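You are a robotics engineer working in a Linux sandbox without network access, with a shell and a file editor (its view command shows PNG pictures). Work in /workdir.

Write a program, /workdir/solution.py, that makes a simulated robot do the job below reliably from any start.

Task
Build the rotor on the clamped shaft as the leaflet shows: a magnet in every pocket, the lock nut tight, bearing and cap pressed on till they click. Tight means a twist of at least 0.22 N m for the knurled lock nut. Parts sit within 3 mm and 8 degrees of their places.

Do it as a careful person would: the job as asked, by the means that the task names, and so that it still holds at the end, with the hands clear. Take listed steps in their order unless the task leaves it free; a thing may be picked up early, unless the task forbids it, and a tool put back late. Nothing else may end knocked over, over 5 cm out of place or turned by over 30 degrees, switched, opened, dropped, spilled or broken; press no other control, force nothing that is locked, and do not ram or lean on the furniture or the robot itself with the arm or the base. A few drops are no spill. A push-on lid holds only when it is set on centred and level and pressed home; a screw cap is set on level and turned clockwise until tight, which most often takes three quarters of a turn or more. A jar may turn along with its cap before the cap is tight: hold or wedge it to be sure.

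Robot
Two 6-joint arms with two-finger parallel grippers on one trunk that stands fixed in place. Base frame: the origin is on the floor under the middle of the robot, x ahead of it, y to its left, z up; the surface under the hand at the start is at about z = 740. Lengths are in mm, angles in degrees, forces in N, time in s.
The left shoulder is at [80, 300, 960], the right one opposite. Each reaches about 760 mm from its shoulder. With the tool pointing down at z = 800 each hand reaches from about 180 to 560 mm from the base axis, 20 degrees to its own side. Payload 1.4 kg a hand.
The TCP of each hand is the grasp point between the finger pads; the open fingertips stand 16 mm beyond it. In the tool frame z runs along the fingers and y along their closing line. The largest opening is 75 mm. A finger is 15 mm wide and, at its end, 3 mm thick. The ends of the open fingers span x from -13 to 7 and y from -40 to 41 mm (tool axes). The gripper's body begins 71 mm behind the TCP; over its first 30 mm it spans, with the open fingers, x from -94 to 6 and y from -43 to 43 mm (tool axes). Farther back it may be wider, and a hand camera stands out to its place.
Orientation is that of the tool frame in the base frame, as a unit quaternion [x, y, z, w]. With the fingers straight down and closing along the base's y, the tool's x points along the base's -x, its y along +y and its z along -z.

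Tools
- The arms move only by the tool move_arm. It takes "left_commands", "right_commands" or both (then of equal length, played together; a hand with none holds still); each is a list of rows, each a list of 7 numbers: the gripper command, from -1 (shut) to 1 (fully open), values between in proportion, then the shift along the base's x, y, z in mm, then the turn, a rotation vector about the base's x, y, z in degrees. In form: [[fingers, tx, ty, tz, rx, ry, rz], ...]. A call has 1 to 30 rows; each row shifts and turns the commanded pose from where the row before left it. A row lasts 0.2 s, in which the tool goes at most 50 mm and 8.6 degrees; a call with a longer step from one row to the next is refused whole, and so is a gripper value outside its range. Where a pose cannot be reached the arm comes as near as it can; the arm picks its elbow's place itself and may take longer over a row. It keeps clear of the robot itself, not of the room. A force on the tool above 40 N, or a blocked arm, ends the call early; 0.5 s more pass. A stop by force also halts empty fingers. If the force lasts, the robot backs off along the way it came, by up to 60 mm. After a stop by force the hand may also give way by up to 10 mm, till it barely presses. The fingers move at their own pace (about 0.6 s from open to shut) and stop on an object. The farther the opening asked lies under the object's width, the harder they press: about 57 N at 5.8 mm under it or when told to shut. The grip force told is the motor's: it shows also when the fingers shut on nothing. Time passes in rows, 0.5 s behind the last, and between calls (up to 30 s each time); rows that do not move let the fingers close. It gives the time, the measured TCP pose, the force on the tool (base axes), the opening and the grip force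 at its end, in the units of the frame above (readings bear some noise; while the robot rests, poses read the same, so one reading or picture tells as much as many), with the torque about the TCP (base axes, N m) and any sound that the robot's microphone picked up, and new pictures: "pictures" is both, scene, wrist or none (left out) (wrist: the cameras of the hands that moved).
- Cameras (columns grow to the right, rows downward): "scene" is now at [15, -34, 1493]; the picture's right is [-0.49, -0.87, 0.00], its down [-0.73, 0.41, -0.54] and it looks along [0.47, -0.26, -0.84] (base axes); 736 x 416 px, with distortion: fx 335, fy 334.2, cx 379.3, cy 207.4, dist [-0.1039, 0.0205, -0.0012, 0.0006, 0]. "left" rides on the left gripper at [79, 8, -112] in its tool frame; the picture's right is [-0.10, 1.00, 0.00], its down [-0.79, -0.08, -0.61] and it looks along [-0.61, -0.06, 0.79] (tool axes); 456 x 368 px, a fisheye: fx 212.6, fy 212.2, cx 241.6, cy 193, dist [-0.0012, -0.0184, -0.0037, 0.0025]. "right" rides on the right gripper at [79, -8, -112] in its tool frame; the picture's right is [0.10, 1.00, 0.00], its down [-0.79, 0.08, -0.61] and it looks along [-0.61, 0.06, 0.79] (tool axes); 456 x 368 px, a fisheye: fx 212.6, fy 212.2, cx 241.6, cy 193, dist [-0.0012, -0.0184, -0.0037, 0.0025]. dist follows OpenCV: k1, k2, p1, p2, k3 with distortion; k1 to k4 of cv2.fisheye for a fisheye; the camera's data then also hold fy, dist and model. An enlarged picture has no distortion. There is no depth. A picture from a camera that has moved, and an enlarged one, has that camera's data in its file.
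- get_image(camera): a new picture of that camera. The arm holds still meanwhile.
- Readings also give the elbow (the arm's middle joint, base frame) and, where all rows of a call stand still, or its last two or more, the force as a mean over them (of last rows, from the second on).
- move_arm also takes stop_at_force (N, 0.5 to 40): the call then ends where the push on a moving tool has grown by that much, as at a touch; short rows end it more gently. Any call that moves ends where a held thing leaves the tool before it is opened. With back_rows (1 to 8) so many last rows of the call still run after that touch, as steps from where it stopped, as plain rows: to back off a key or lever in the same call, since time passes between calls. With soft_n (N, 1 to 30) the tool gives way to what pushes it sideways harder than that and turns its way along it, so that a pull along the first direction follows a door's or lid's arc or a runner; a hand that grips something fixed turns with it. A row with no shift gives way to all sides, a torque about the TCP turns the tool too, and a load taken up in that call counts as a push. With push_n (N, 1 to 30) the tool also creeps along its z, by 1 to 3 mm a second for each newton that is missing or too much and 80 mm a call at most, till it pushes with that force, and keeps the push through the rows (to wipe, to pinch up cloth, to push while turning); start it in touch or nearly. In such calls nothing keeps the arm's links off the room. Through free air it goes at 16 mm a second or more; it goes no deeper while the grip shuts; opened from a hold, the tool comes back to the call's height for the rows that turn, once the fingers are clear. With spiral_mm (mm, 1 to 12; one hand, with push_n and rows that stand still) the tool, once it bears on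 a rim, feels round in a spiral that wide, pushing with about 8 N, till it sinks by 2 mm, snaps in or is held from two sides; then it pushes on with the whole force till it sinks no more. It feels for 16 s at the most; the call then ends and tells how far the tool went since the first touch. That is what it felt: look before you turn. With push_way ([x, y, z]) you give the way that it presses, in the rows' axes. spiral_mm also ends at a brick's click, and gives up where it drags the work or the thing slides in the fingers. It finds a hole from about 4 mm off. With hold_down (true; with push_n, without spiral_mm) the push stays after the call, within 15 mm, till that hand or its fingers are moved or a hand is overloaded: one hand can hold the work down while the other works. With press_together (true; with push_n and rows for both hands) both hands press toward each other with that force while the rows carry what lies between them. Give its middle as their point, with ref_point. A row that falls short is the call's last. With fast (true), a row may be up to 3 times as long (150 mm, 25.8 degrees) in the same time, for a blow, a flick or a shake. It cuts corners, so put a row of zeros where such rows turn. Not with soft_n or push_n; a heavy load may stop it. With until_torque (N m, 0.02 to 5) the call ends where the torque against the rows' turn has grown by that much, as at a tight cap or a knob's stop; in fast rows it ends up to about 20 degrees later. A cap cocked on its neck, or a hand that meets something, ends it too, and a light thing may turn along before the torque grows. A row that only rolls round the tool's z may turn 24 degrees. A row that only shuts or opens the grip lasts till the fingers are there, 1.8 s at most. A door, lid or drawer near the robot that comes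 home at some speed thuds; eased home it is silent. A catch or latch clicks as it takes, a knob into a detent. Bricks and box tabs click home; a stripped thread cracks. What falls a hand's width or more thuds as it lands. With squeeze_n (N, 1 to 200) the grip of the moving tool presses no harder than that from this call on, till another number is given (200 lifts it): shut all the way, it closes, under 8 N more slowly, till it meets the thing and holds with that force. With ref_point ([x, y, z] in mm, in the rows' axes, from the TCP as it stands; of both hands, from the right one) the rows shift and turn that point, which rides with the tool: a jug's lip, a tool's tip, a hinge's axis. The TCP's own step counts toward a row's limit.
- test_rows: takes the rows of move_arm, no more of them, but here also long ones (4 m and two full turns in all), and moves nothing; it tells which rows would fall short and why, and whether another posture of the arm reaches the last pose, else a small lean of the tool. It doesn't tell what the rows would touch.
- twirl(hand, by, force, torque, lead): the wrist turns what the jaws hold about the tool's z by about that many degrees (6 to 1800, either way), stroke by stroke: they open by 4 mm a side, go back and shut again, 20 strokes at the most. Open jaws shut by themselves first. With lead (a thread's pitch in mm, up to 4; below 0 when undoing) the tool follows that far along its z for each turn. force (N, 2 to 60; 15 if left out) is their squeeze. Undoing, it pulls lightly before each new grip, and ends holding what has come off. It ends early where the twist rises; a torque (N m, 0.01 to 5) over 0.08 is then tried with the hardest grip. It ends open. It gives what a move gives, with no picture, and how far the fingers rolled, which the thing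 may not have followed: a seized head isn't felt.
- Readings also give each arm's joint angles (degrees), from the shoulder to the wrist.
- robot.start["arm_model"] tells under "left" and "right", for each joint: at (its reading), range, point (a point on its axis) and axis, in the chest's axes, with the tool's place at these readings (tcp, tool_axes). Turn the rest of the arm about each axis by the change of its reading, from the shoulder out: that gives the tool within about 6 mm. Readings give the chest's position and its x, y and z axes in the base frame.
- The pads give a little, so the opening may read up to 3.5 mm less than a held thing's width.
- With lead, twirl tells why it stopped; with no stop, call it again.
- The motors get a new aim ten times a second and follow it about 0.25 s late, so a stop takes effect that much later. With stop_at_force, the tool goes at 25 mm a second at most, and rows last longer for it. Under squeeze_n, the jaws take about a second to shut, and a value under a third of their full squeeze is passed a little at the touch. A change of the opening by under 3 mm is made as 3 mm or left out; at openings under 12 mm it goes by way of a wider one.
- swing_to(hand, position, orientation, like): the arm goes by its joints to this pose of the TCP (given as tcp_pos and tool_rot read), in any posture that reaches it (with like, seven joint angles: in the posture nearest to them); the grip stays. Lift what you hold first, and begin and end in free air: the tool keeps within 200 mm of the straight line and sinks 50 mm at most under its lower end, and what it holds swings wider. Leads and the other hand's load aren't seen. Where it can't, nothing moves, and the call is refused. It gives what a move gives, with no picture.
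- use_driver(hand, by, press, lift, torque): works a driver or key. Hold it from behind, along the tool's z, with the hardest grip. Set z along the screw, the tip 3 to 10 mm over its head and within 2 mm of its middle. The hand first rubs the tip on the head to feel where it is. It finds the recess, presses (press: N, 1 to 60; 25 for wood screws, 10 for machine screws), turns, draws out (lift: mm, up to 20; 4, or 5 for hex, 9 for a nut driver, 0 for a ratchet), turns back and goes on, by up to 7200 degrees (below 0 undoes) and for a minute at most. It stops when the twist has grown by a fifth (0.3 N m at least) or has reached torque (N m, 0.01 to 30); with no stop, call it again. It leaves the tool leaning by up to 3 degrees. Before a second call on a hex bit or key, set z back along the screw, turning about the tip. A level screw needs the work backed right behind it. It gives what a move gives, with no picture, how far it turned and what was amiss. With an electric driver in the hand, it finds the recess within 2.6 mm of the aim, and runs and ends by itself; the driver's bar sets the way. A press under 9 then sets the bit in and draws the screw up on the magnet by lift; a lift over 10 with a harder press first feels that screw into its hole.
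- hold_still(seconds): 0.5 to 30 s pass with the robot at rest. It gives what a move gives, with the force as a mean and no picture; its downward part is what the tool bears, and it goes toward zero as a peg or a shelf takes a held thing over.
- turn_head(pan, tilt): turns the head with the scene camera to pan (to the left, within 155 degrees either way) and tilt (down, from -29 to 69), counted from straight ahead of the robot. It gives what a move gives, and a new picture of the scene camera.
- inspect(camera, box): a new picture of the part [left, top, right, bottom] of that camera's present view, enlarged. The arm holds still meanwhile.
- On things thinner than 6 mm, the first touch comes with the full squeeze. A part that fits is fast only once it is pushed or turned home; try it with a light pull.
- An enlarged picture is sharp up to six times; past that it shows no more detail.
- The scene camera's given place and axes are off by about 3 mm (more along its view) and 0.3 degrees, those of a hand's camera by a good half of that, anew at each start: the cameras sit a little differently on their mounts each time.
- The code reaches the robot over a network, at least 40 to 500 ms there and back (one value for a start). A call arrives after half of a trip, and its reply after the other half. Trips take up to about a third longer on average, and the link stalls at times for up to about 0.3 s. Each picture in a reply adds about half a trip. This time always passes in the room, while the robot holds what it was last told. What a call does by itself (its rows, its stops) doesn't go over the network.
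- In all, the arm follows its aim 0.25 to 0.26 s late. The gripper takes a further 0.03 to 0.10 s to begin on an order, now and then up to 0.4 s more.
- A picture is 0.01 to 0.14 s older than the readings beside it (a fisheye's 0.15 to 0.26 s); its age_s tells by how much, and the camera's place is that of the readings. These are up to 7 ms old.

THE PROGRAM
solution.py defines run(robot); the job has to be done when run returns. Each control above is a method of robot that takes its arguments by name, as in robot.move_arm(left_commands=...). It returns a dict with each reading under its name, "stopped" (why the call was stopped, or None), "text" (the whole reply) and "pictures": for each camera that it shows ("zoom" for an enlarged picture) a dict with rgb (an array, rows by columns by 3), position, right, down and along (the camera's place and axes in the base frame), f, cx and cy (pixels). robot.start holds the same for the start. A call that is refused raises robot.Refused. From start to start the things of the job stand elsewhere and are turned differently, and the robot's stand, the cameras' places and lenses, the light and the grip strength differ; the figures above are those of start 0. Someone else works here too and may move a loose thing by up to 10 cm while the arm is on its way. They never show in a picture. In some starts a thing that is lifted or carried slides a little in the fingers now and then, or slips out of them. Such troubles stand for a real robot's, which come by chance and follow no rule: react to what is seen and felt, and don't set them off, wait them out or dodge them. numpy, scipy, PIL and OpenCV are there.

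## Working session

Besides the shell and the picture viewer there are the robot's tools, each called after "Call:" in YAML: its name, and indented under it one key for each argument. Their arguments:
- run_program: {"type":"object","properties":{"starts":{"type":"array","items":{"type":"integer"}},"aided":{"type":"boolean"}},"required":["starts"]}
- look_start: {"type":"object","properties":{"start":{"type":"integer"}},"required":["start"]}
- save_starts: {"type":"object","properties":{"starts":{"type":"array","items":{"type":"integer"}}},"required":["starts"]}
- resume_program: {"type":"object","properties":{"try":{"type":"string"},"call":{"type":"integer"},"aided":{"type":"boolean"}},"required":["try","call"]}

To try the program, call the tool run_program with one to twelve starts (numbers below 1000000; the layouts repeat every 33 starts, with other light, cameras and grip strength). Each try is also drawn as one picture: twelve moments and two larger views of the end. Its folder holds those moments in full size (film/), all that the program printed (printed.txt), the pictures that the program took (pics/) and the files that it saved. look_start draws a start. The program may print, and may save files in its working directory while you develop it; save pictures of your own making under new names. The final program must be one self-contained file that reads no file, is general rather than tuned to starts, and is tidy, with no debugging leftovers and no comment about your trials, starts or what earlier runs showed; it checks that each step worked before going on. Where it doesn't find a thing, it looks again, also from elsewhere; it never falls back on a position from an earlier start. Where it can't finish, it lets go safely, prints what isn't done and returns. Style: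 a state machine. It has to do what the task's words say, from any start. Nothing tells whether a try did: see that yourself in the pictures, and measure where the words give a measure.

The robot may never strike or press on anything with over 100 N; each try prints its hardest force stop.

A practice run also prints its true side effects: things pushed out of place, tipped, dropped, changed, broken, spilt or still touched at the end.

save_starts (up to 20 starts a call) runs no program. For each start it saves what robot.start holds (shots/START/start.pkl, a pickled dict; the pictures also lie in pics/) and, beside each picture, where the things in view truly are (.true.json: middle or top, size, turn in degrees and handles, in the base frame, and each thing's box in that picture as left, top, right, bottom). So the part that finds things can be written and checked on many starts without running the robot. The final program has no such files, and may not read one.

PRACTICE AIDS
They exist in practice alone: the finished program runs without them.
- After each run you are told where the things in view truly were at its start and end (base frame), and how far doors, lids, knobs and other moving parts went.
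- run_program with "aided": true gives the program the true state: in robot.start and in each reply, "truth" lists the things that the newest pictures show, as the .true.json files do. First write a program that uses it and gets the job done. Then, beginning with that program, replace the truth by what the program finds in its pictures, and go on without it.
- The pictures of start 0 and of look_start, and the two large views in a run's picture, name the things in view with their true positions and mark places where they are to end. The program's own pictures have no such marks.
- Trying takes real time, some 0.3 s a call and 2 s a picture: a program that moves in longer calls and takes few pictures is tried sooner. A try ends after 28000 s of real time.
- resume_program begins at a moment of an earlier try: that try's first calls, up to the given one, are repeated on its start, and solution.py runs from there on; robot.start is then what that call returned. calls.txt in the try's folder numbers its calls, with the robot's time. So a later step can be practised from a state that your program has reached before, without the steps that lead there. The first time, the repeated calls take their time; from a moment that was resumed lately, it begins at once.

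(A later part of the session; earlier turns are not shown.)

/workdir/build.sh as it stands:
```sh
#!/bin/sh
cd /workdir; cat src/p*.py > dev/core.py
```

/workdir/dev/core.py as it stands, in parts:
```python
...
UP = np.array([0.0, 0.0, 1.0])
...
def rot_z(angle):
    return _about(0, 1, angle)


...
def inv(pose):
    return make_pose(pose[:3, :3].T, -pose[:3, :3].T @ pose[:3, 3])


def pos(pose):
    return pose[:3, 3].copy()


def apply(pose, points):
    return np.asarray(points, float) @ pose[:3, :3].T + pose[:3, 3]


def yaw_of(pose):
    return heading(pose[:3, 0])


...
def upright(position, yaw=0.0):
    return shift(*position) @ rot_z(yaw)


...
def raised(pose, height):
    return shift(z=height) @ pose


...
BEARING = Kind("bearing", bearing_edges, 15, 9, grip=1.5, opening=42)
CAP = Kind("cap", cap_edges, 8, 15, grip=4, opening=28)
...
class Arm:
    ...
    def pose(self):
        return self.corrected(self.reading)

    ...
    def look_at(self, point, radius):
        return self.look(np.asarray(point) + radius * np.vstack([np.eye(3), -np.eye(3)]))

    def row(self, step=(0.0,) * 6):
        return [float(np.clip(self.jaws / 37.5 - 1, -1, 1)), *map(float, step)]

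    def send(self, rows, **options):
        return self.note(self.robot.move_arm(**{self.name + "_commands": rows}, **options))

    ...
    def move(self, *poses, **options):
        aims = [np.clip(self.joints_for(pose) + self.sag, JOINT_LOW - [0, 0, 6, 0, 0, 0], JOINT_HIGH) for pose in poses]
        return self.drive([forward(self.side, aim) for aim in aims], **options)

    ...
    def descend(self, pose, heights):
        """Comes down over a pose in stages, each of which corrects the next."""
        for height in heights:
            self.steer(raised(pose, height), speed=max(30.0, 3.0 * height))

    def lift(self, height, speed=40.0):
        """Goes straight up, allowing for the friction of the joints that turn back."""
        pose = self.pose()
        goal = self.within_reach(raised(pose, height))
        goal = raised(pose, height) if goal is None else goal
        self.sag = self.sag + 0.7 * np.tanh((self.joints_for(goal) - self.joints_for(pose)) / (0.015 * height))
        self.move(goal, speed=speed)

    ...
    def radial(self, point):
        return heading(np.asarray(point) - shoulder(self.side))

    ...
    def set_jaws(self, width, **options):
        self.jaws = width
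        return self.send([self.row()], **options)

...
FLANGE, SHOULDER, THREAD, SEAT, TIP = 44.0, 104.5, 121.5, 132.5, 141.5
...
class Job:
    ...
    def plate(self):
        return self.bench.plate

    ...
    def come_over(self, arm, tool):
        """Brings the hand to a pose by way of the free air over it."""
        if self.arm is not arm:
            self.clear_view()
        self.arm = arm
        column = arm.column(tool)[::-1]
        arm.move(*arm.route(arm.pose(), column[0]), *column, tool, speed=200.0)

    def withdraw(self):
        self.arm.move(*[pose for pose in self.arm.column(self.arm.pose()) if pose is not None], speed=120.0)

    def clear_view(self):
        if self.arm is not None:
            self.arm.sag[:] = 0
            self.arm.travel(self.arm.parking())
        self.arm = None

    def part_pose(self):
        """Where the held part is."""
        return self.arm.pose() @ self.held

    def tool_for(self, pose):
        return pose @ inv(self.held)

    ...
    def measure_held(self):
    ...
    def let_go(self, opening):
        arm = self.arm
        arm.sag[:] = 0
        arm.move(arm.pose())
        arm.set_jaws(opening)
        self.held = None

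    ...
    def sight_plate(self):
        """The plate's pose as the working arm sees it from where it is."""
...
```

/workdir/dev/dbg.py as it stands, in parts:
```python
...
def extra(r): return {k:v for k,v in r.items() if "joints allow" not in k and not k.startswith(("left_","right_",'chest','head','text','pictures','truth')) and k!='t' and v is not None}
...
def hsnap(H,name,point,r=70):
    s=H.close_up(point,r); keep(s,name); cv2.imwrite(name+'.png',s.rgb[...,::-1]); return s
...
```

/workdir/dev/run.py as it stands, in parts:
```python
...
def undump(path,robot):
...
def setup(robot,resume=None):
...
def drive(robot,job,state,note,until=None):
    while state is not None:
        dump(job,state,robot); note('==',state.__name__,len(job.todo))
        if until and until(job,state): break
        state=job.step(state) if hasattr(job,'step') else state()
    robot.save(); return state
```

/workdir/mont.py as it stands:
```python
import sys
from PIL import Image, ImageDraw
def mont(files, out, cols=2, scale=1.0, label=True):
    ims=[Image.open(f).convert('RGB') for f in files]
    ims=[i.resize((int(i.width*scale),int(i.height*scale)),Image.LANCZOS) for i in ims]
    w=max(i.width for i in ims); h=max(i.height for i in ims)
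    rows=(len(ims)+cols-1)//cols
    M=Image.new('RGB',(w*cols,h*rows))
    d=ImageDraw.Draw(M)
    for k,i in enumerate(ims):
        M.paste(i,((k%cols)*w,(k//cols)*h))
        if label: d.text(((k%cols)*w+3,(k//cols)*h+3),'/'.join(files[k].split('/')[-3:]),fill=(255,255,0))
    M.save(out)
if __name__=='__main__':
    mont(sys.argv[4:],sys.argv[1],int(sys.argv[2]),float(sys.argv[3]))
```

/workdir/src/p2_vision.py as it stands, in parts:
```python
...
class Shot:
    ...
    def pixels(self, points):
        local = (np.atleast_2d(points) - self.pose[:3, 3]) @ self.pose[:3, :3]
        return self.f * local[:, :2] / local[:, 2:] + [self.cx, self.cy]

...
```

```bash
cd /workdir; cat > solution.py <<'E'
import sys; sys.path.insert(0,'/workdir/dev')
from run import *
def ex(rep): return {k:str(v)[:200] for k,v in extra(rep).items() if not k.startswith('stopped in')} or ''
def run(robot):
    robot,job,state,note=setup(robot,'033_start14/408')
    a=job.arm; base=raised(job.base,-1.5); r=a.radial(pos(base)); C=upright(pos(base))
    try:
        P0=a.pose(); a.sag[:]=0; o=[]
        for k in range(0,40,2):
            rep=a.move(C@rot_z(-k)@inv(C)@P0,speed=30,rest=2); t=rep['right_wrist_torque'][2]
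            o.append('%d:%.1f:%.2f%s'%(k,yaw_of(P0)-yaw_of(a.pose()),t,ex(rep)))
            if abs(t)>1.0: break
        note(*o); job.let_go(44); a.lift(30); job.withdraw(); job.todo.pop(0); job.bench.stack=106.
        for kind,top in ((BEARING,SEAT),(CAP,TIP)):
            drive(robot,job,job.choose,note,lambda j,s:s.__name__=='press_on')
            a=job.arm; turn=job.move.turn
            tool=job.tool_for(job.plate@turn); job.come_over(a,raised(tool,TIP+14)); a.descend(tool,(TIP+12,))
            job.measure_held(); base=job.sight_plate(); tool=job.tool_for(base@turn)
            a.descend(tool,(TIP+8,top+4,top+2)); note('over',inv(base@turn)@job.part_pose())
            for h in (top-4,top-10):
                a.move(raised(tool,h),speed=15); note('h',h,inv(base@turn)@job.part_pose(),a.force,ex(a.reply))
            for n in (8,14,20,26,30):
                rep=a.send([a.row()]*12,push_n=n,push_way=[0,0,-1]); note('push',n,inv(base@turn)@job.part_pose(),a.force,a.width,ex(rep))
                if n==8: print(rep['text'][-400:])
            rep=a.send([a.row()]*2); note('after',inv(base@turn)@job.part_pose(),a.force,ex(rep))
            a.command=a.reading; a.set_jaws(kind.opening); note('open',inv(base@turn)@job.part_pose(),a.force); a.sag[:]=0; a.lift(30); note('up',inv(base@turn)@job.part_pose())
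            note('look',shot=a.look_at(apply(base,[0,0,125]),30)); job.withdraw(); job.todo.pop(0)
        job.clear_view(); hsnap(job.head,'head0',pos(base)+120*UP,40)
    except Exception: print(traceback.format_exc()[-300:])
E
```

```text
(no output)
```

Call:
resume_program:
  try: "033_start14"
  call: 408

```text
start 14: the program ran to its end; ended at 865 s after 53 calls; force stops 0; side effects: none; picture: runs/034_start14/film.png
truly, at the start (base frame, mm): balance disc middle [474.0, -272.0, 759.0], turned -103.0 degrees; rotor core middle [535.0, -18.0, 753.0], turned 0.0 degrees; magnet block middle [333.0, 241.0, 759.0], turned -70.0 degrees; magnet block middle [349.0, 198.0, 759.0], turned -70.0 degrees; magnet block middle [365.0, 155.0, 759.0], turned -70.0 degrees; magnet block middle [380.0, 112.0, 759.0], turned -70.0 degrees; magnet block middle [385.0, 260.0, 759.0], turned -70.0 degrees; magnet block middle [401.0, 217.0, 759.0], turned -70.0 degrees; balance disc middle [452.0, -364.0, 759.0], turned -103.0 degrees; rotor core middle [313.0, -73.0, 753.0], turned -149.0 degrees; magnet block middle [416.0, 174.0, 759.0], turned -70.0 degrees; magnet block middle [432.0, 130.0, 759.0], turned -70.0 degrees; magnet block middle [437.0, 279.0, 759.0], turned -70.0 degrees; magnet block middle [452.0, 236.0, 759.0], turned -70.0 degrees; magnet block middle [468.0, 193.0, 759.0], turned -70.0 degrees; magnet block middle [484.0, 149.0, 759.0], turned -70.0 degrees
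truly, at the end (base frame, mm): balance disc middle [455.0, -30.0, 786.0], turned 167.0 degrees; rotor core middle [455.0, -30.0, 802.0], turned -90.0 degrees; magnet block middle [333.0, 241.0, 759.0], turned -70.0 degrees; magnet block middle [349.0, 198.0, 759.0], turned -70.0 degrees; magnet block middle [365.0, 155.0, 759.0], turned -70.0 degrees; magnet block middle [380.0, 112.0, 759.0], turned -70.0 degrees; magnet block middle [385.0, 260.0, 759.0], turned -70.0 degrees; magnet block middle [401.0, 217.0, 759.0], turned -70.0 degrees; balance disc middle [454.0, -30.0, 843.0], turned -77.0 degrees; rotor core middle [455.0, -30.0, 828.0], turned -90.0 degrees; magnet block middle [416.0, 174.0, 759.0], turned -70.0 degrees; magnet block middle [432.0, 130.0, 759.0], turned -70.0 degrees; magnet block middle [437.0, 279.0, 759.0], turned -70.0 degrees; magnet block middle [452.0, 236.0, 759.0], turned -70.0 degrees; magnet block middle [468.0, 193.0, 759.0], turned -70.0 degrees; magnet block middle [484.0, 149.0, 759.0], turned -70.0 degrees
~~^^^^^^^
  File "/workdir/dev/core.py", line 1149, in step
    return state()
  File "/workdir/dev/core.py", line 1186, in choose
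    self.move = move = min(moves, key=lambda move: move.cost)
                       ~~~^^^^^^^^^^^^^^^^^^^^^^^^^^^^^^^^^^^
ValueError: min() iterable argument is empty
```

```bash
cd /workdir; R=runs/034_start14; cat $R/notes.txt | grep -v == | cut -c1-430;  python3 mont.py /tmp/m.png 3 0.8 $R/sh/*look.jpg $R/head0.png
```

```text
428 0:0.0:-0.05 2:0.1:0.16 4:1.8:0.26 6:3.5:0.28 8:-354.8:0.29 10:-353.0:0.34 12:-351.0:0.34 14:-349.4:0.39 16:-347.4:0.42 18:-345.5:0.40 20:-343.8:0.51 22:-341.9:0.49 24:-340.2:0.63 26:-339.0:0.59 28:-337.1:0.67 30:-335.3:0.90 32:-333.1:0.67 34:-332.0:0.74 36:-330.2:0.77 38:-328.1:0.87
432 plan bearing 0.82 right [-1.3 -2.2 19.1 y-120.0 t7.4,12.8] [392.0 -121.8 740.1 y0.0 t-0.3,0.1] None False
435 see bearing 0.93 [387.8 -123.2 740.4 y0.0 t-0.1,-0.4]
438 see bearing 0.93 [387.2 -124.0 740.9 y-0.0 t-0.1,-0.3]
441 grip 28.50 [0.2 0.7 -0.1 y-0.2 t0.2,-0.0]
443 SETBACK the right arm was stopped: stopped in row 1 (right hand): the held thing left the tool; the commanded pose is now the measured one
456 stock bearing 0.24 0.14 [492.0 -74.7 740.0 y0.0 t-0.0,0.0]
457 stock bearing 0.19 0.12 [538.3 -23.0 740.0 y-0.0 t-0.0,-0.0]
458 stock bearing 0.19 0.07 [436.3 298.5 740.0 y0.0 t-0.0,0.0]
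459 stock cap 0.87 0.96 [592.8 -196.0 739.9 y0.0 t-0.1,0.1]
460 slot 0.68 0.91 1.10 [-0.2 -2.3 -0.0 y-0.1 t0.0,0.1]
460 slot 0.75 0.94 1.13 [-0.2 -2.3 -0.0 y0.2 t-0.0,-0.0]
460 slot 0.68 0.91 1.06 [-0.2 -2.3 -0.0 y-0.1 t0.0,0.1]
460 slot 0.74 0.97 1.13 [-0.3 -2.3 -0.0 y0.2 t-0.0,-0.0]
460 slot 0.63 0.82 0.83 [-4.4 -2.3 -0.0 y-0.1 t-0.0,0.0]
460 slot 0.71 0.97 0.77 [-0.1 -2.2 -0.0 y0.3 t-0.0,-0.0]
461 slot 0.75 0.79 1.16 [-0.1 -2.4 -0.0 y0.0 t-0.0,0.0]
461 slot 0.69 0.88 1.09 [-0.1 -2.5 -0.0 y-0.0 t-0.0,-0.0]
461 slot 0.74 0.79 1.16 [-0.2 -2.4 -0.0 y0.0 t-0.0,0.0]
461 slot 0.74 0.91 0.98 [-0.2 -2.4 -0.0 y-0.0 t-0.0,0.0]
461 slot 0.73 0.79 0.74 [-0.1 -2.3 -0.0 y0.0 t0.0,-0.0]
461 slot 0.72 0.88 0.77 [-0.2 -2.4 -0.0 y0.0 t-0.0,-0.0]Traceback (most recent call last):
  File "/workdir/mont.py", line 15, in <module>
    mont(sys.argv[4:],sys.argv[1],int(sys.argv[2]),float(sys.argv[3]))
    ~~~~^^^^^^^^^^^^^^^^^^^^^^^^^^^^^^^^^^^^^^^^^^^^^^^^^^^^^^^^^^^^^^
  File "/workdir/mont.py", line 4, in mont
    ims=[Image.open(f).convert('RGB') for f in files]
         ~~~~~~~~~~^^^
    fp = builtins.open(filename, "rb")
FileNotFoundError: [Errno 2] No such file or directory: 'runs/034_start14/sh/*look.jpg'
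```

View /tmp/m.png

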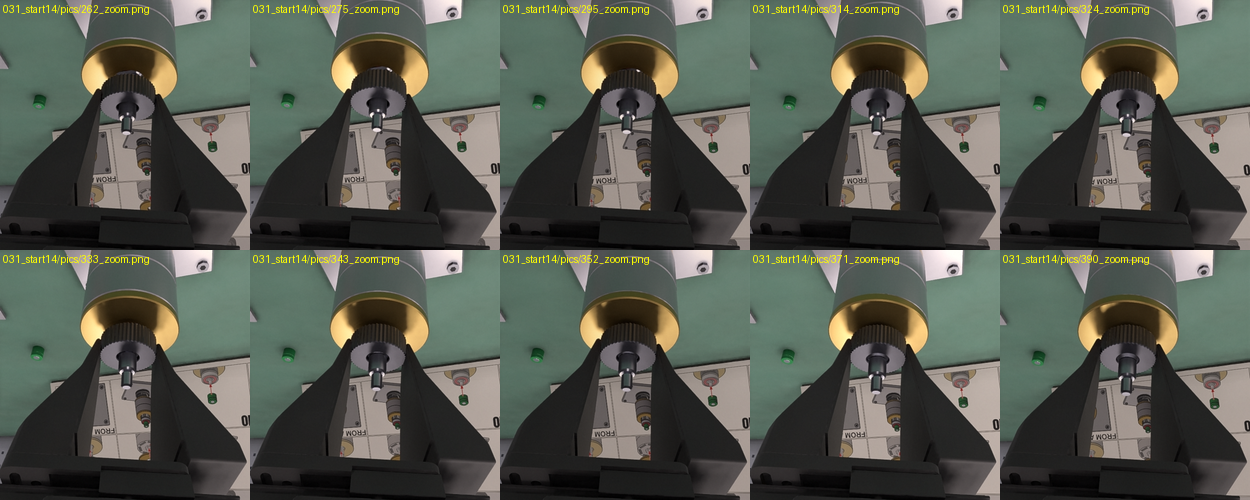

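```bash
cd /workdir; rm -f /tmp/m.png; sed -i 's/^def mont/import os\nif os.path.exists("\/tmp\/m.png"): os.remove("\/tmp\/m.png")\ndef mont/' mont.py; R=runs/034_start14; grep -E '^44[0-4]' $R/log.txt | cut -c1-210; python3 - <<'E'
import sys; sys.path.insert(0,'/workdir/dev')
from run import *
job,st=undump('/workdir/runs/034_start14/st/461.pkl',None); v=job.head.view
x,y=v.pixels([420,-100,745])[0].astype(int); im=v.rgb[max(0,y-250):y+280,x-400:x+400]
cv2.imwrite('/tmp/m.png',im[...,::-1])
E
```

```text
440 t822 move_ r n2 g0.12 [-0.3, -0.3, -5.9, -0.2, -0.1, 0.0]  p[391.7, -121.5, 763.1] F[0.5, -0.3, -0.1] T[-0.02, 0.02, 0.0] w41.3 
441 t823 move_ r n1 g-1.00 [0.0, 0.0, 0.0, 0.0, 0.0, 0.0]  p[391.7, -121.3, 762.7] F[-0.2, 0.1, 4.0] T[0.02, 0.02, 0.01] w28.5 
442 t824 move_ r n5 g-1.00 [3.3, 1.8, 36.8, 0.5, -0.8, -0.0]  p[392.2, -120.0, 793.7] F[2.6, 1.7, -0.5] T[-0.01, -0.02, -0.03] w20.5 
443 t825 move_ r n12 g-1.00 [-4.0, -1.1, 146.7, 0.0, -0.1, 0.1]  p[393.1, -121.2, 794.9] F[-2.6, 0.6, 0.0] T[0.0, -0.01, -0.01] w0.0 {'stopped': 'stopped in row 1 (right hand): the held thing left the tool; the
444 t828 move_ r n12 g-1.00 [-2.0, -2.4, 149.3, 0.4, -0.5, -0.1]  p[391.1, -124.8, 940.3] F[-2.4, -0.5, -1.9] T[0.02, -0.05, -0.02] w0.0 
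```

View /tmp/m.png

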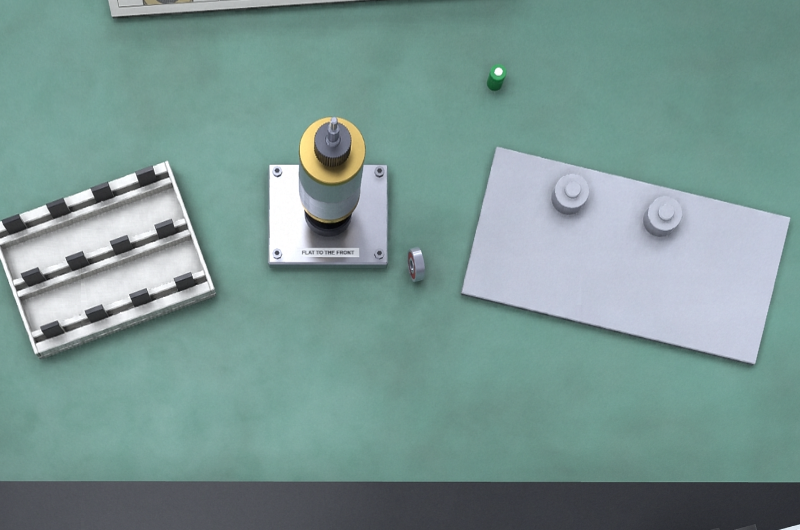

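```bash
cd /workdir
python3 - <<'E'
s=open('/workdir/solution.py').read()
i=s.index("        P0=a.pose()"); j=s.index("        for kind,top")
s=(s[:i]+s[j:]).replace("033_start14/408","034_start14/432")
open('/workdir/solution.py','w').write(s)
E
sed -i 's/                note("slot", score.*$//' src/p4_head.py; ./build.sh
```

```text
(no output)
```

Call:
resume_program:
  try: "034_start14"
  call: 432

```text
start 14: the program ran to its end; ended at 859 s after 29 calls; force stops 1, the hardest at 40 N; side effects: ro disc1 is still touched; picture: runs/035_start14/film.png
truly, at the start (base frame, mm): balance disc middle [474.0, -272.0, 759.0], turned -103.0 degrees; rotor core middle [535.0, -18.0, 753.0], turned 0.0 degrees; magnet block middle [333.0, 241.0, 759.0], turned -70.0 degrees; magnet block middle [349.0, 198.0, 759.0], turned -70.0 degrees; magnet block middle [365.0, 155.0, 759.0], turned -70.0 degrees; magnet block middle [380.0, 112.0, 759.0], turned -70.0 degrees; magnet block middle [385.0, 260.0, 759.0], turned -70.0 degrees; magnet block middle [401.0, 217.0, 759.0], turned -70.0 degrees; balance disc middle [452.0, -364.0, 759.0], turned -103.0 degrees; rotor core middle [313.0, -73.0, 753.0], turned -149.0 degrees; magnet block middle [416.0, 174.0, 759.0], turned -70.0 degrees; magnet block middle [432.0, 130.0, 759.0], turned -70.0 degrees; magnet block middle [437.0, 279.0, 759.0], turned -70.0 degrees; magnet block middle [452.0, 236.0, 759.0], turned -70.0 degrees; magnet block middle [468.0, 193.0, 759.0], turned -70.0 degrees; magnet block middle [484.0, 149.0, 759.0], turned -70.0 degrees
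truly, at the end (base frame, mm): balance disc middle [455.0, -30.0, 786.0], turned 167.0 degrees; rotor core middle [455.0, -30.0, 802.0], turned -90.0 degrees; magnet block middle [333.0, 241.0, 759.0], turned -70.0 degrees; magnet block middle [349.0, 198.0, 759.0], turned -70.0 degrees; magnet block middle [365.0, 155.0, 759.0], turned -70.0 degrees; magnet block middle [380.0, 112.0, 759.0], turned -70.0 degrees; magnet block middle [385.0, 260.0, 759.0], turned -70.0 degrees; magnet block middle [401.0, 217.0, 759.0], turned -70.0 degrees; balance disc middle [454.0, -30.0, 843.0], turned -77.0 degrees; rotor core middle [455.0, -30.0, 828.0], turned -90.0 degrees; magnet block middle [416.0, 174.0, 759.0], turned -70.0 degrees; magnet block middle [432.0, 130.0, 759.0], turned -70.0 degrees; magnet block middle [437.0, 279.0, 759.0], turned -70.0 degrees; magnet block middle [452.0, 236.0, 759.0], turned -70.0 degrees; magnet block middle [468.0, 193.0, 759.0], turned -70.0 degrees; magnet block middle [484.0, 149.0, 759.0], turned -70.0 degrees
38, 1.44, 8.36]
right_wrist_torque: [-0.06, 0.07, -0.03]
right_grip_width: 28.5
right_grip_force: 58.2
right_joint angles: [35.4, 44.0, 0.0, 61.8, 62.0, 102.5, 54.3]
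right_elbow: [226.1, -182.1, 1150.2]
right joints allow a turn about the tool's z of: [60.0, -180.0]
chest position: [-0.2, 0.1, 959.9]
chest axes: [[1.0, 0.0, 0.0002], [0.0, 1.0, 0.0], [-0.0002, 0.0, 1.0]]
head pan, tilt: [0.0, 60.1]
ine 718, in drive
    raise Setback("the %s arm was stopped: %s" % (self.name, reply["stopped"]))
core.Setback: the right arm was stopped: stopped in row 2 (right hand): the force on the tool passed its limit at 40 N (the readings are from after the stop); the commanded pose is now the measured one
```

```bash
cd /workdir; R=runs/035_start14; cat $R/notes.txt | grep -v == | cut -c1-330;  python3 mont.py /tmp/m.png 3 0.7 $R/sh/*look.jpg $R/head0.png 2>&1 | tail -1
```

```text
432 plan bearing 0.82 right [-1.3 -2.2 19.1 y-120.0 t7.4,12.8] [392.0 -121.8 740.1 y0.0 t-0.3,0.1] None False
435 see bearing 0.89 [387.9 -123.3 740.3 y-0.0 t-0.1,-0.4]
438 see bearing 0.91 [387.3 -123.6 740.8 y-0.0 t-0.0,-0.4]
441 grip 28.50 [0.7 0.9 0.5 y-0.2 t0.3,-0.1]
444 held 0.88 [1.0 -0.4 0.2 y-0.0 t-0.7,-0.0]
444 carry 0.00 None 100
447 held 0.86 [-0.2 -0.3 0.2 y-0.0 t0.2,0.2]
448 plate 0.79 [-0.8 -0.7 -0.0 y0.1 t0.0,-0.0]
451 over [-0.3 -0.5 134.0 y-0.1 t0.2,0.0]
452 h 128.50 [0.6 0.4 132.9 y-0.2 t-0.3,-0.0] [-4.  -2.1  2.9] 
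453 h 122.50 [-0.2 0.0 133.5 y0.0 t-0.1,-0.8] [ 2.1 -0.4  5.2] 
454 push 8 [0.2 0.5 132.6 y0.0 t0.0,-0.8] [1.2 1.5 7.7] 28.50 
455 push 14 [0.2 0.4 131.6 y0.2 t0.4,-1.8] [-1.4 -0.1 12.9] 28.50 
456 push 20 [0.7 0.6 129.9 y0.3 t0.7,-2.5] [-4.5 -1.8 18.8] 28.50 
457 push 26 [-0.1 0.3 129.1 y0.6 t0.9,-3.2] [-4.9 -3.3 25. ] 28.50 
458 push 30 [-0.3 0.6 127.5 y1.0 t1.0,-3.6] [-5.7 -4.4 27.4] 28.50 
459 after [-0.3 0.6 127.5 y1.0 t1.0,-3.6] [-6.1 -4.4 28.2] 
460 open [1.1 -1.8 130.1 y1.1 t1.0,-3.2] [-1.7 -1.1  0.6]
FileNotFoundError: [Errno 2] No such file or directory: 'runs/035_start14/sh/*look.jpg'
```

View /tmp/m.png

```text
The path /tmp/m.png does not exist. Please provide a valid path.
```

```bash
cd /workdir; wc -l src/* dev/*.py; cat build.sh
```

```text
   136 src/p1_geometry.py
   210 src/p2_vision.py
   168 src/p3_parts.py
    99 src/p4_head.py
   196 src/p5_arm.py
   254 src/p6_bench.py
   302 src/p7_job.py
  1365 dev/core.py
   107 dev/dbg.py
     7 dev/ed.py
    31 dev/geo.py
    47 dev/h.py
    27 dev/kin.py
    23 dev/mk_lay.py
    68 dev/run.py
    26 dev/t_bundle.py
    12 dev/t_d2.py
    27 dev/t_dim.py
     8 dev/t_fr.py
    17 dev/t_ov.py
    14 dev/t_ov2.py
     9 dev/t_parts.py
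    15 dev/t_pl2.py
    22 dev/t_plan.py
    25 dev/t_plate.py
     9 dev/t_see.py
    10 dev/t_tr.py
    82 dev/vis.py
  3316 total
#!/bin/sh
cd /workdir; cat src/p*.py > dev/core.py
```

```bash
cd /workdir; cat src/p1_geometry* src/p5_arm*
```

```text
import math
from functools import lru_cache

import cv2
import numpy as np
from scipy.optimize import least_squares, linear_sum_assignment
from scipy.spatial.transform import Rotation

# ------------------------------------------------------------------ geometry
# Lengths are in mm and angles in degrees. Poses are 4 x 4 matrices.

UP = np.array([0.0, 0.0, 1.0])


def unit(v):
    return np.asarray(v, float) / (np.linalg.norm(v) + 1e-12)


def wrap(angle):
    return (angle + 180.0) % 360.0 - 180.0


def heading(v):
    return float(np.degrees(np.arctan2(v[1], v[0])))


def shift(x=0.0, y=0.0, z=0.0):
    pose = np.eye(4)
    pose[:3, 3] = x, y, z
    return pose


def _about(i, j, angle):
    pose = np.eye(4)
    c, s = np.cos(np.radians(angle)), np.sin(np.radians(angle))
    pose[i, i], pose[i, j], pose[j, i], pose[j, j] = c, -s, s, c
    return pose


def rot_x(angle):
    return _about(1, 2, angle)


def rot_y(angle):
    return _about(2, 0, angle)


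def rot_z(angle):
    return _about(0, 1, angle)


def make_pose(rotation, position):
    pose = np.eye(4)
    pose[:3, :3], pose[:3, 3] = rotation, position
    return pose


def inv(pose):
    return make_pose(pose[:3, :3].T, -pose[:3, :3].T @ pose[:3, 3])


def pos(pose):
    return pose[:3, 3].copy()


def apply(pose, points):
    return np.asarray(points, float) @ pose[:3, :3].T + pose[:3, 3]


def yaw_of(pose):
    return heading(pose[:3, 0])


def tilt_of(pose):
    return float(np.degrees(np.arccos(np.clip(pose[2, 2], -1, 1))))


def upright(position, yaw=0.0):
    return shift(*position) @ rot_z(yaw)


def nudge(pose, step):
    """The pose shifted by step[:3] and turned about its origin by the rotation vector step[3:]."""
    turn = cv2.Rodrigues(np.radians(np.asarray(step[3:6], float)))[0]
    return make_pose(turn @ pose[:3, :3], pose[:3, 3] + step[:3])


def step_between(a, b):
    """The step that nudges pose a onto pose b."""
    turn = Rotation.from_matrix(b[:3, :3] @ a[:3, :3].T).as_rotvec(degrees=True)
    return np.r_[b[:3, 3] - a[:3, 3], turn]


def raised(pose, height):
    return shift(z=height) @ pose


def tool_pose(position, facing, lean=0.0):
    """Fingers down and tipped by lean towards the heading facing; the hand camera trails behind."""
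    return shift(*position) @ rot_z(facing) @ rot_y(180.0 - lean)


# ---------------------------------------------------------------- kinematics

UPPER_ARM, FOREARM, FOREARM_BEND, WRIST = 264.0, 252.25, -13.76, 74.0
FLANGE_TO_TCP = shift(44.0, 0.0, 166.2)
JOINT_LOW = np.array([-148.0, -88.0, 26.0, -86.0, 4.0, -116.0])
JOINT_HIGH = np.array([173.0, 118.0, 173.0, 85.5, 176.0, 116.0])


def shoulder(side):
    return np.array([60.0, 300.0 * side, 960.0])


def forward(side, q):
    """TCP pose for six joint angles; side is 1 for the left arm and -1 for the right."""
    return (shift(*shoulder(side)) @ rot_z(-side * q[0]) @ shift(20.0) @ rot_y(q[1]) @ shift(z=UPPER_ARM)
            @ rot_y(q[2] + FOREARM_BEND) @ shift(z=FOREARM) @ rot_y(q[3] - FOREARM_BEND) @ shift(z=WRIST)
            @ rot_x(side * (90.0 - q[4])) @ rot_z(-side * q[5]) @ FLANGE_TO_TCP)


def inverse(side, pose):
    """Joint angles for a TCP pose; the arm is stretched out where it is too short."""
    x, y, z = (pose[:3, 3] - pose[:3, :3] @ FLANGE_TO_TCP[:3, 3] - shoulder(side)).tolist()
    pan = math.atan2(y, x)
    ahead = math.cos(pan) * pose[0, 2] + math.sin(pan) * pose[1, 2]
    aside = (math.cos(pan) * pose[1, :3] - math.sin(pan) * pose[0, :3]).tolist()
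    pitch = math.atan2(ahead, pose[2, 2]) % math.tau
    swing, roll = math.asin(min(max(aside[2], -1.0), 1.0)), math.atan2(aside[0], aside[1])
    out, up = math.hypot(x, y) - 20.0 - WRIST * math.sin(pitch), z - WRIST * math.cos(pitch)
    bend = math.acos(min(max((out ** 2 + up ** 2 - UPPER_ARM ** 2 - FOREARM ** 2) / (2 * UPPER_ARM * FOREARM), -1), 1))
    lift = math.atan2(out, up) - math.atan2(FOREARM * math.sin(bend), UPPER_ARM + FOREARM * math.cos(bend))
    elbow = bend - math.radians(FOREARM_BEND)
    return np.degrees([-side * pan, lift, elbow, pitch - lift - elbow, math.pi / 2 + side * swing, -side * roll])


# ---------------------------------------------------------------------- arms

TRAVEL_HEIGHT = 935.0
ERROR_SIZES = np.r_[[3.0] * 6, [7.0] * 3, [1.7] * 3, [0.2] * 3]


class Setback(Exception):
    """A step went wrong; the hand is to be cleared and the bench looked over again."""


class Arm:
    """An arm with its hand camera.

    The joint readings are off by nearly constant angles. These, the shoulder's place as the head sees it and the
    camera's seat are estimated from views of the plate. Poses given to and by this class are corrected ones.
    """

    def __init__(self, robot, side):
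        self.robot, self.side, self.name = robot, side, "left" if side > 0 else "right"
        self.lens = robot.start["pictures"][self.name]
        self.errors = np.zeros(15)
        self.sightings = []
        self.sag = np.zeros(6)
        self.note(robot.start)
        self.command = self.reading
        self.mount = inv(self.reading) @ camera_pose(self.lens)
        self.jaws = self.width

    def note(self, reply):
        self.reply = reply
        turn = Rotation.from_quat(reply[self.name + "_tool_rot"]).as_matrix()
        self.reading = make_pose(turn, reply[self.name + "_tcp_pos"])
        self.width = reply[self.name + "_grip_width"]
        self.force = np.array(reply[self.name + "_contact_force"])
        return reply

    def corrected(self, reading, errors=None):
        errors = self.errors if errors is None else errors
        return shift(*errors[6:9]) @ forward(self.side, inverse(self.side, reading) + errors[:6])

    def pose(self):
        return self.corrected(self.reading)

    def seat(self, errors=None):
        """The camera's pose in the tool frame."""
        return self.mount @ nudge(np.eye(4), (self.errors if errors is None else errors)[9:])

    def joints_for(self, pose):
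        return inverse(self.side, make_pose(pose[:3, :3], pose[:3, 3] - self.errors[6:9])) - self.errors[:6]

    def margin(self, pose):
        """How many degrees the joints keep from their limits, and the elbow from being straight."""
        joints = self.joints_for(pose)
        return float(np.minimum(joints - JOINT_LOW, JOINT_HIGH - joints).min())

    def add_sighting(self, shot, seen, known):
        """Refines the errors by a shot in which a thing with the known pose appeared at the seen pose."""
        self.sightings.append((shot.reading, inv(shot.pose) @ seen, known))

        def misses(errors):
            steps = [step_between(pose, self.corrected(reading, errors) @ self.seat(errors) @ relative)
                     for reading, relative, pose in self.sightings]
            return np.r_[(np.array(steps) / [0.8, 0.8, 1.0, 0.4, 0.4, 0.3]).ravel(), errors / ERROR_SIZES]

        self.errors = least_squares(misses, self.errors, loss="soft_l1", f_scale=2.0, x_scale=ERROR_SIZES).x

    def look(self, points):
        """An enlarged shot of the hand camera that takes in the given points."""
        height, width = self.lens["rgb"].shape[:2]
        at = lens_pixels(self.lens, apply(inv(self.pose() @ self.seat()), points))
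        half = np.clip(np.ptp(at, axis=0).max() / 2, 30, 150)
        x, y = np.clip((at.min(0) + at.max(0)) / 2, half, [width - half, height - half])
        box = [float(x - half), float(y - half), float(x + half), float(y + half)]
        picture = self.robot.inspect(camera=self.name, box=box)["pictures"]["zoom"]
        reading = camera_pose(picture) @ inv(self.mount)
        shot = Shot(picture, self.corrected(reading) @ self.seat())
        shot.reading, shot.tool = reading, self.corrected(reading)
        return shot

    def look_at(self, point, radius):
        return self.look(np.asarray(point) + radius * np.vstack([np.eye(3), -np.eye(3)]))

    def row(self, step=(0.0,) * 6):
        return [float(np.clip(self.jaws / 37.5 - 1, -1, 1)), *map(float, step)]

    def send(self, rows, **options):
        return self.note(self.robot.move_arm(**{self.name + "_commands": rows}, **options))

    def drive(self, commands, speed=150.0, rest=0, **options):
        """Runs through uncorrected poses at speed (mm a second)."""
        rows, last = [], self.command
        for command in commands:
            step = step_between(last, command)
            count = int(np.ceil(max(np.linalg.norm(step[:3]) / min(0.2 * speed, 48),
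                                    np.linalg.norm(step[3:]) / min(0.1 * speed, 8), 1e-6)))
            rows += [self.row(step / count)] * count
            last = command
        rows += [self.row()] * rest
        self.command = last
        for first in range(0, len(rows), 30):
            reply = self.send(rows[first:first + 30], **options)
            if reply["stopped"]:
                self.command = self.reading
                if not options:
                    raise Setback("the %s arm was stopped: %s" % (self.name, reply["stopped"]))
                break
        return reply

    def move(self, *poses, **options):
        aims = [np.clip(self.joints_for(pose) + self.sag, JOINT_LOW - [0, 0, 6, 0, 0, 0], JOINT_HIGH) for pose in poses]
        return self.drive([forward(self.side, aim) for aim in aims], **options)

    def steer(self, pose, speed=40.0, gain=0.8):
        """Moves through free air, and learns how far the soft joints trail."""
        self.move(pose, speed=speed, rest=1)
        self.sag = np.clip(self.sag + gain * (self.joints_for(pose) - inverse(self.side, self.reading)), -4, 4)

    def descend(self, pose, heights):
        """Comes down over a pose in stages, each of which corrects the next."""
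        for height in heights:
            self.steer(raised(pose, height), speed=max(30.0, 3.0 * height))

    def lift(self, height, speed=40.0):
        """Goes straight up, allowing for the friction of the joints that turn back."""
        pose = self.pose()
        goal = self.within_reach(raised(pose, height))
        goal = raised(pose, height) if goal is None else goal
        self.sag = self.sag + 0.7 * np.tanh((self.joints_for(goal) - self.joints_for(pose)) / (0.015 * height))
        self.move(goal, speed=speed)

    def route(self, start, end):
        """Poses on the way by the joints, kept from dipping under the straight line."""
        first, last = self.joints_for(start), self.joints_for(end)
        poses = []
        for part in np.linspace(0, 1, 2 + int(np.abs(last - first).max() / 7))[1:]:
            pose = self.corrected(forward(self.side, first + part * (last - first)))
            lifted = raised(pose, max(0.0, start[2, 3] + part * (end[2, 3] - start[2, 3]) - pose[2, 3]))
            poses.append(lifted if self.margin(lifted) > 0 else pose)
        return poses

    def travel(self, pose):
        return self.move(*self.route(self.pose(), pose), speed=200.0)

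    def within_reach(self, pose):
        """The pose, tipped towards or away from the shoulder as little as it takes to reach it; or None."""
        axis = unit(np.cross(pos(pose) - shoulder(self.side), UP))
        for tip in sorted(range(-32, 49, 4), key=abs):
            tipped = nudge(pose, np.r_[0, 0, 0, tip * axis])
            if self.margin(tipped) > 1:
                return tipped
        return None

    def column(self, pose, step=25.0):
        """Poses from just over this one up to the height of travel."""
        rise = max(TRAVEL_HEIGHT - pose[2, 3], 10.0)
        count = int(np.ceil(rise / step))
        return [self.within_reach(raised(pose, rise * (k + 1) / count)) for k in range(count)]

    def radial(self, point):
        return heading(np.asarray(point) - shoulder(self.side))

    def calibrate(self, plate):
        """Looks at the plate in several postures. Tells whether the views agree."""
        middle, good = apply(plate, [0, 0, 10]), 0
        for turn, lean in [(0, 5), (-60, 15), (-35, 0), (0, 28), (35, 0), (70, 15)]:
            views = [shift(*rot_z(self.radial(middle))[:3, 0] * -back)
                     @ tool_pose(middle + 185 * UP, self.radial(middle) + turn, lean) @ shift(50.0)
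                     for back in range(0, 200, 15)]
            view = next((view for view in views if self.margin(view) > 4), None)
            if view is None:
                continue
            self.travel(view)
            first = not self.sightings
            shot = self.look_at(middle, 125 if first else 90)
            match = find_plate(shot, plate, 70 if first else 35, (-8, -4, 0, 4, 8), [15, 15, 15, 5, 5, 5])
            if match.share > 0.65:
                self.add_sighting(shot, match.pose, plate)
                good += 1
        return good >= 4

    def swing(self, pose):
        joints = self.joints_for(pose)
        self.command = forward(self.side, joints)
        return self.note(self.robot.swing_to(
            hand=self.name, position=pos(self.command).tolist(), like=np.insert(joints, 2, 0.0).tolist(),
            orientation=Rotation.from_matrix(self.command[:3, :3]).as_quat().tolist()))

    def set_jaws(self, width, **options):
        self.jaws = width
        return self.send([self.row()], **options)

    def parking(self):
        """A pose beside the robot, out of the head's view."""
        return tool_pose([130, 560 * self.side, 960], 75 * self.side)
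```

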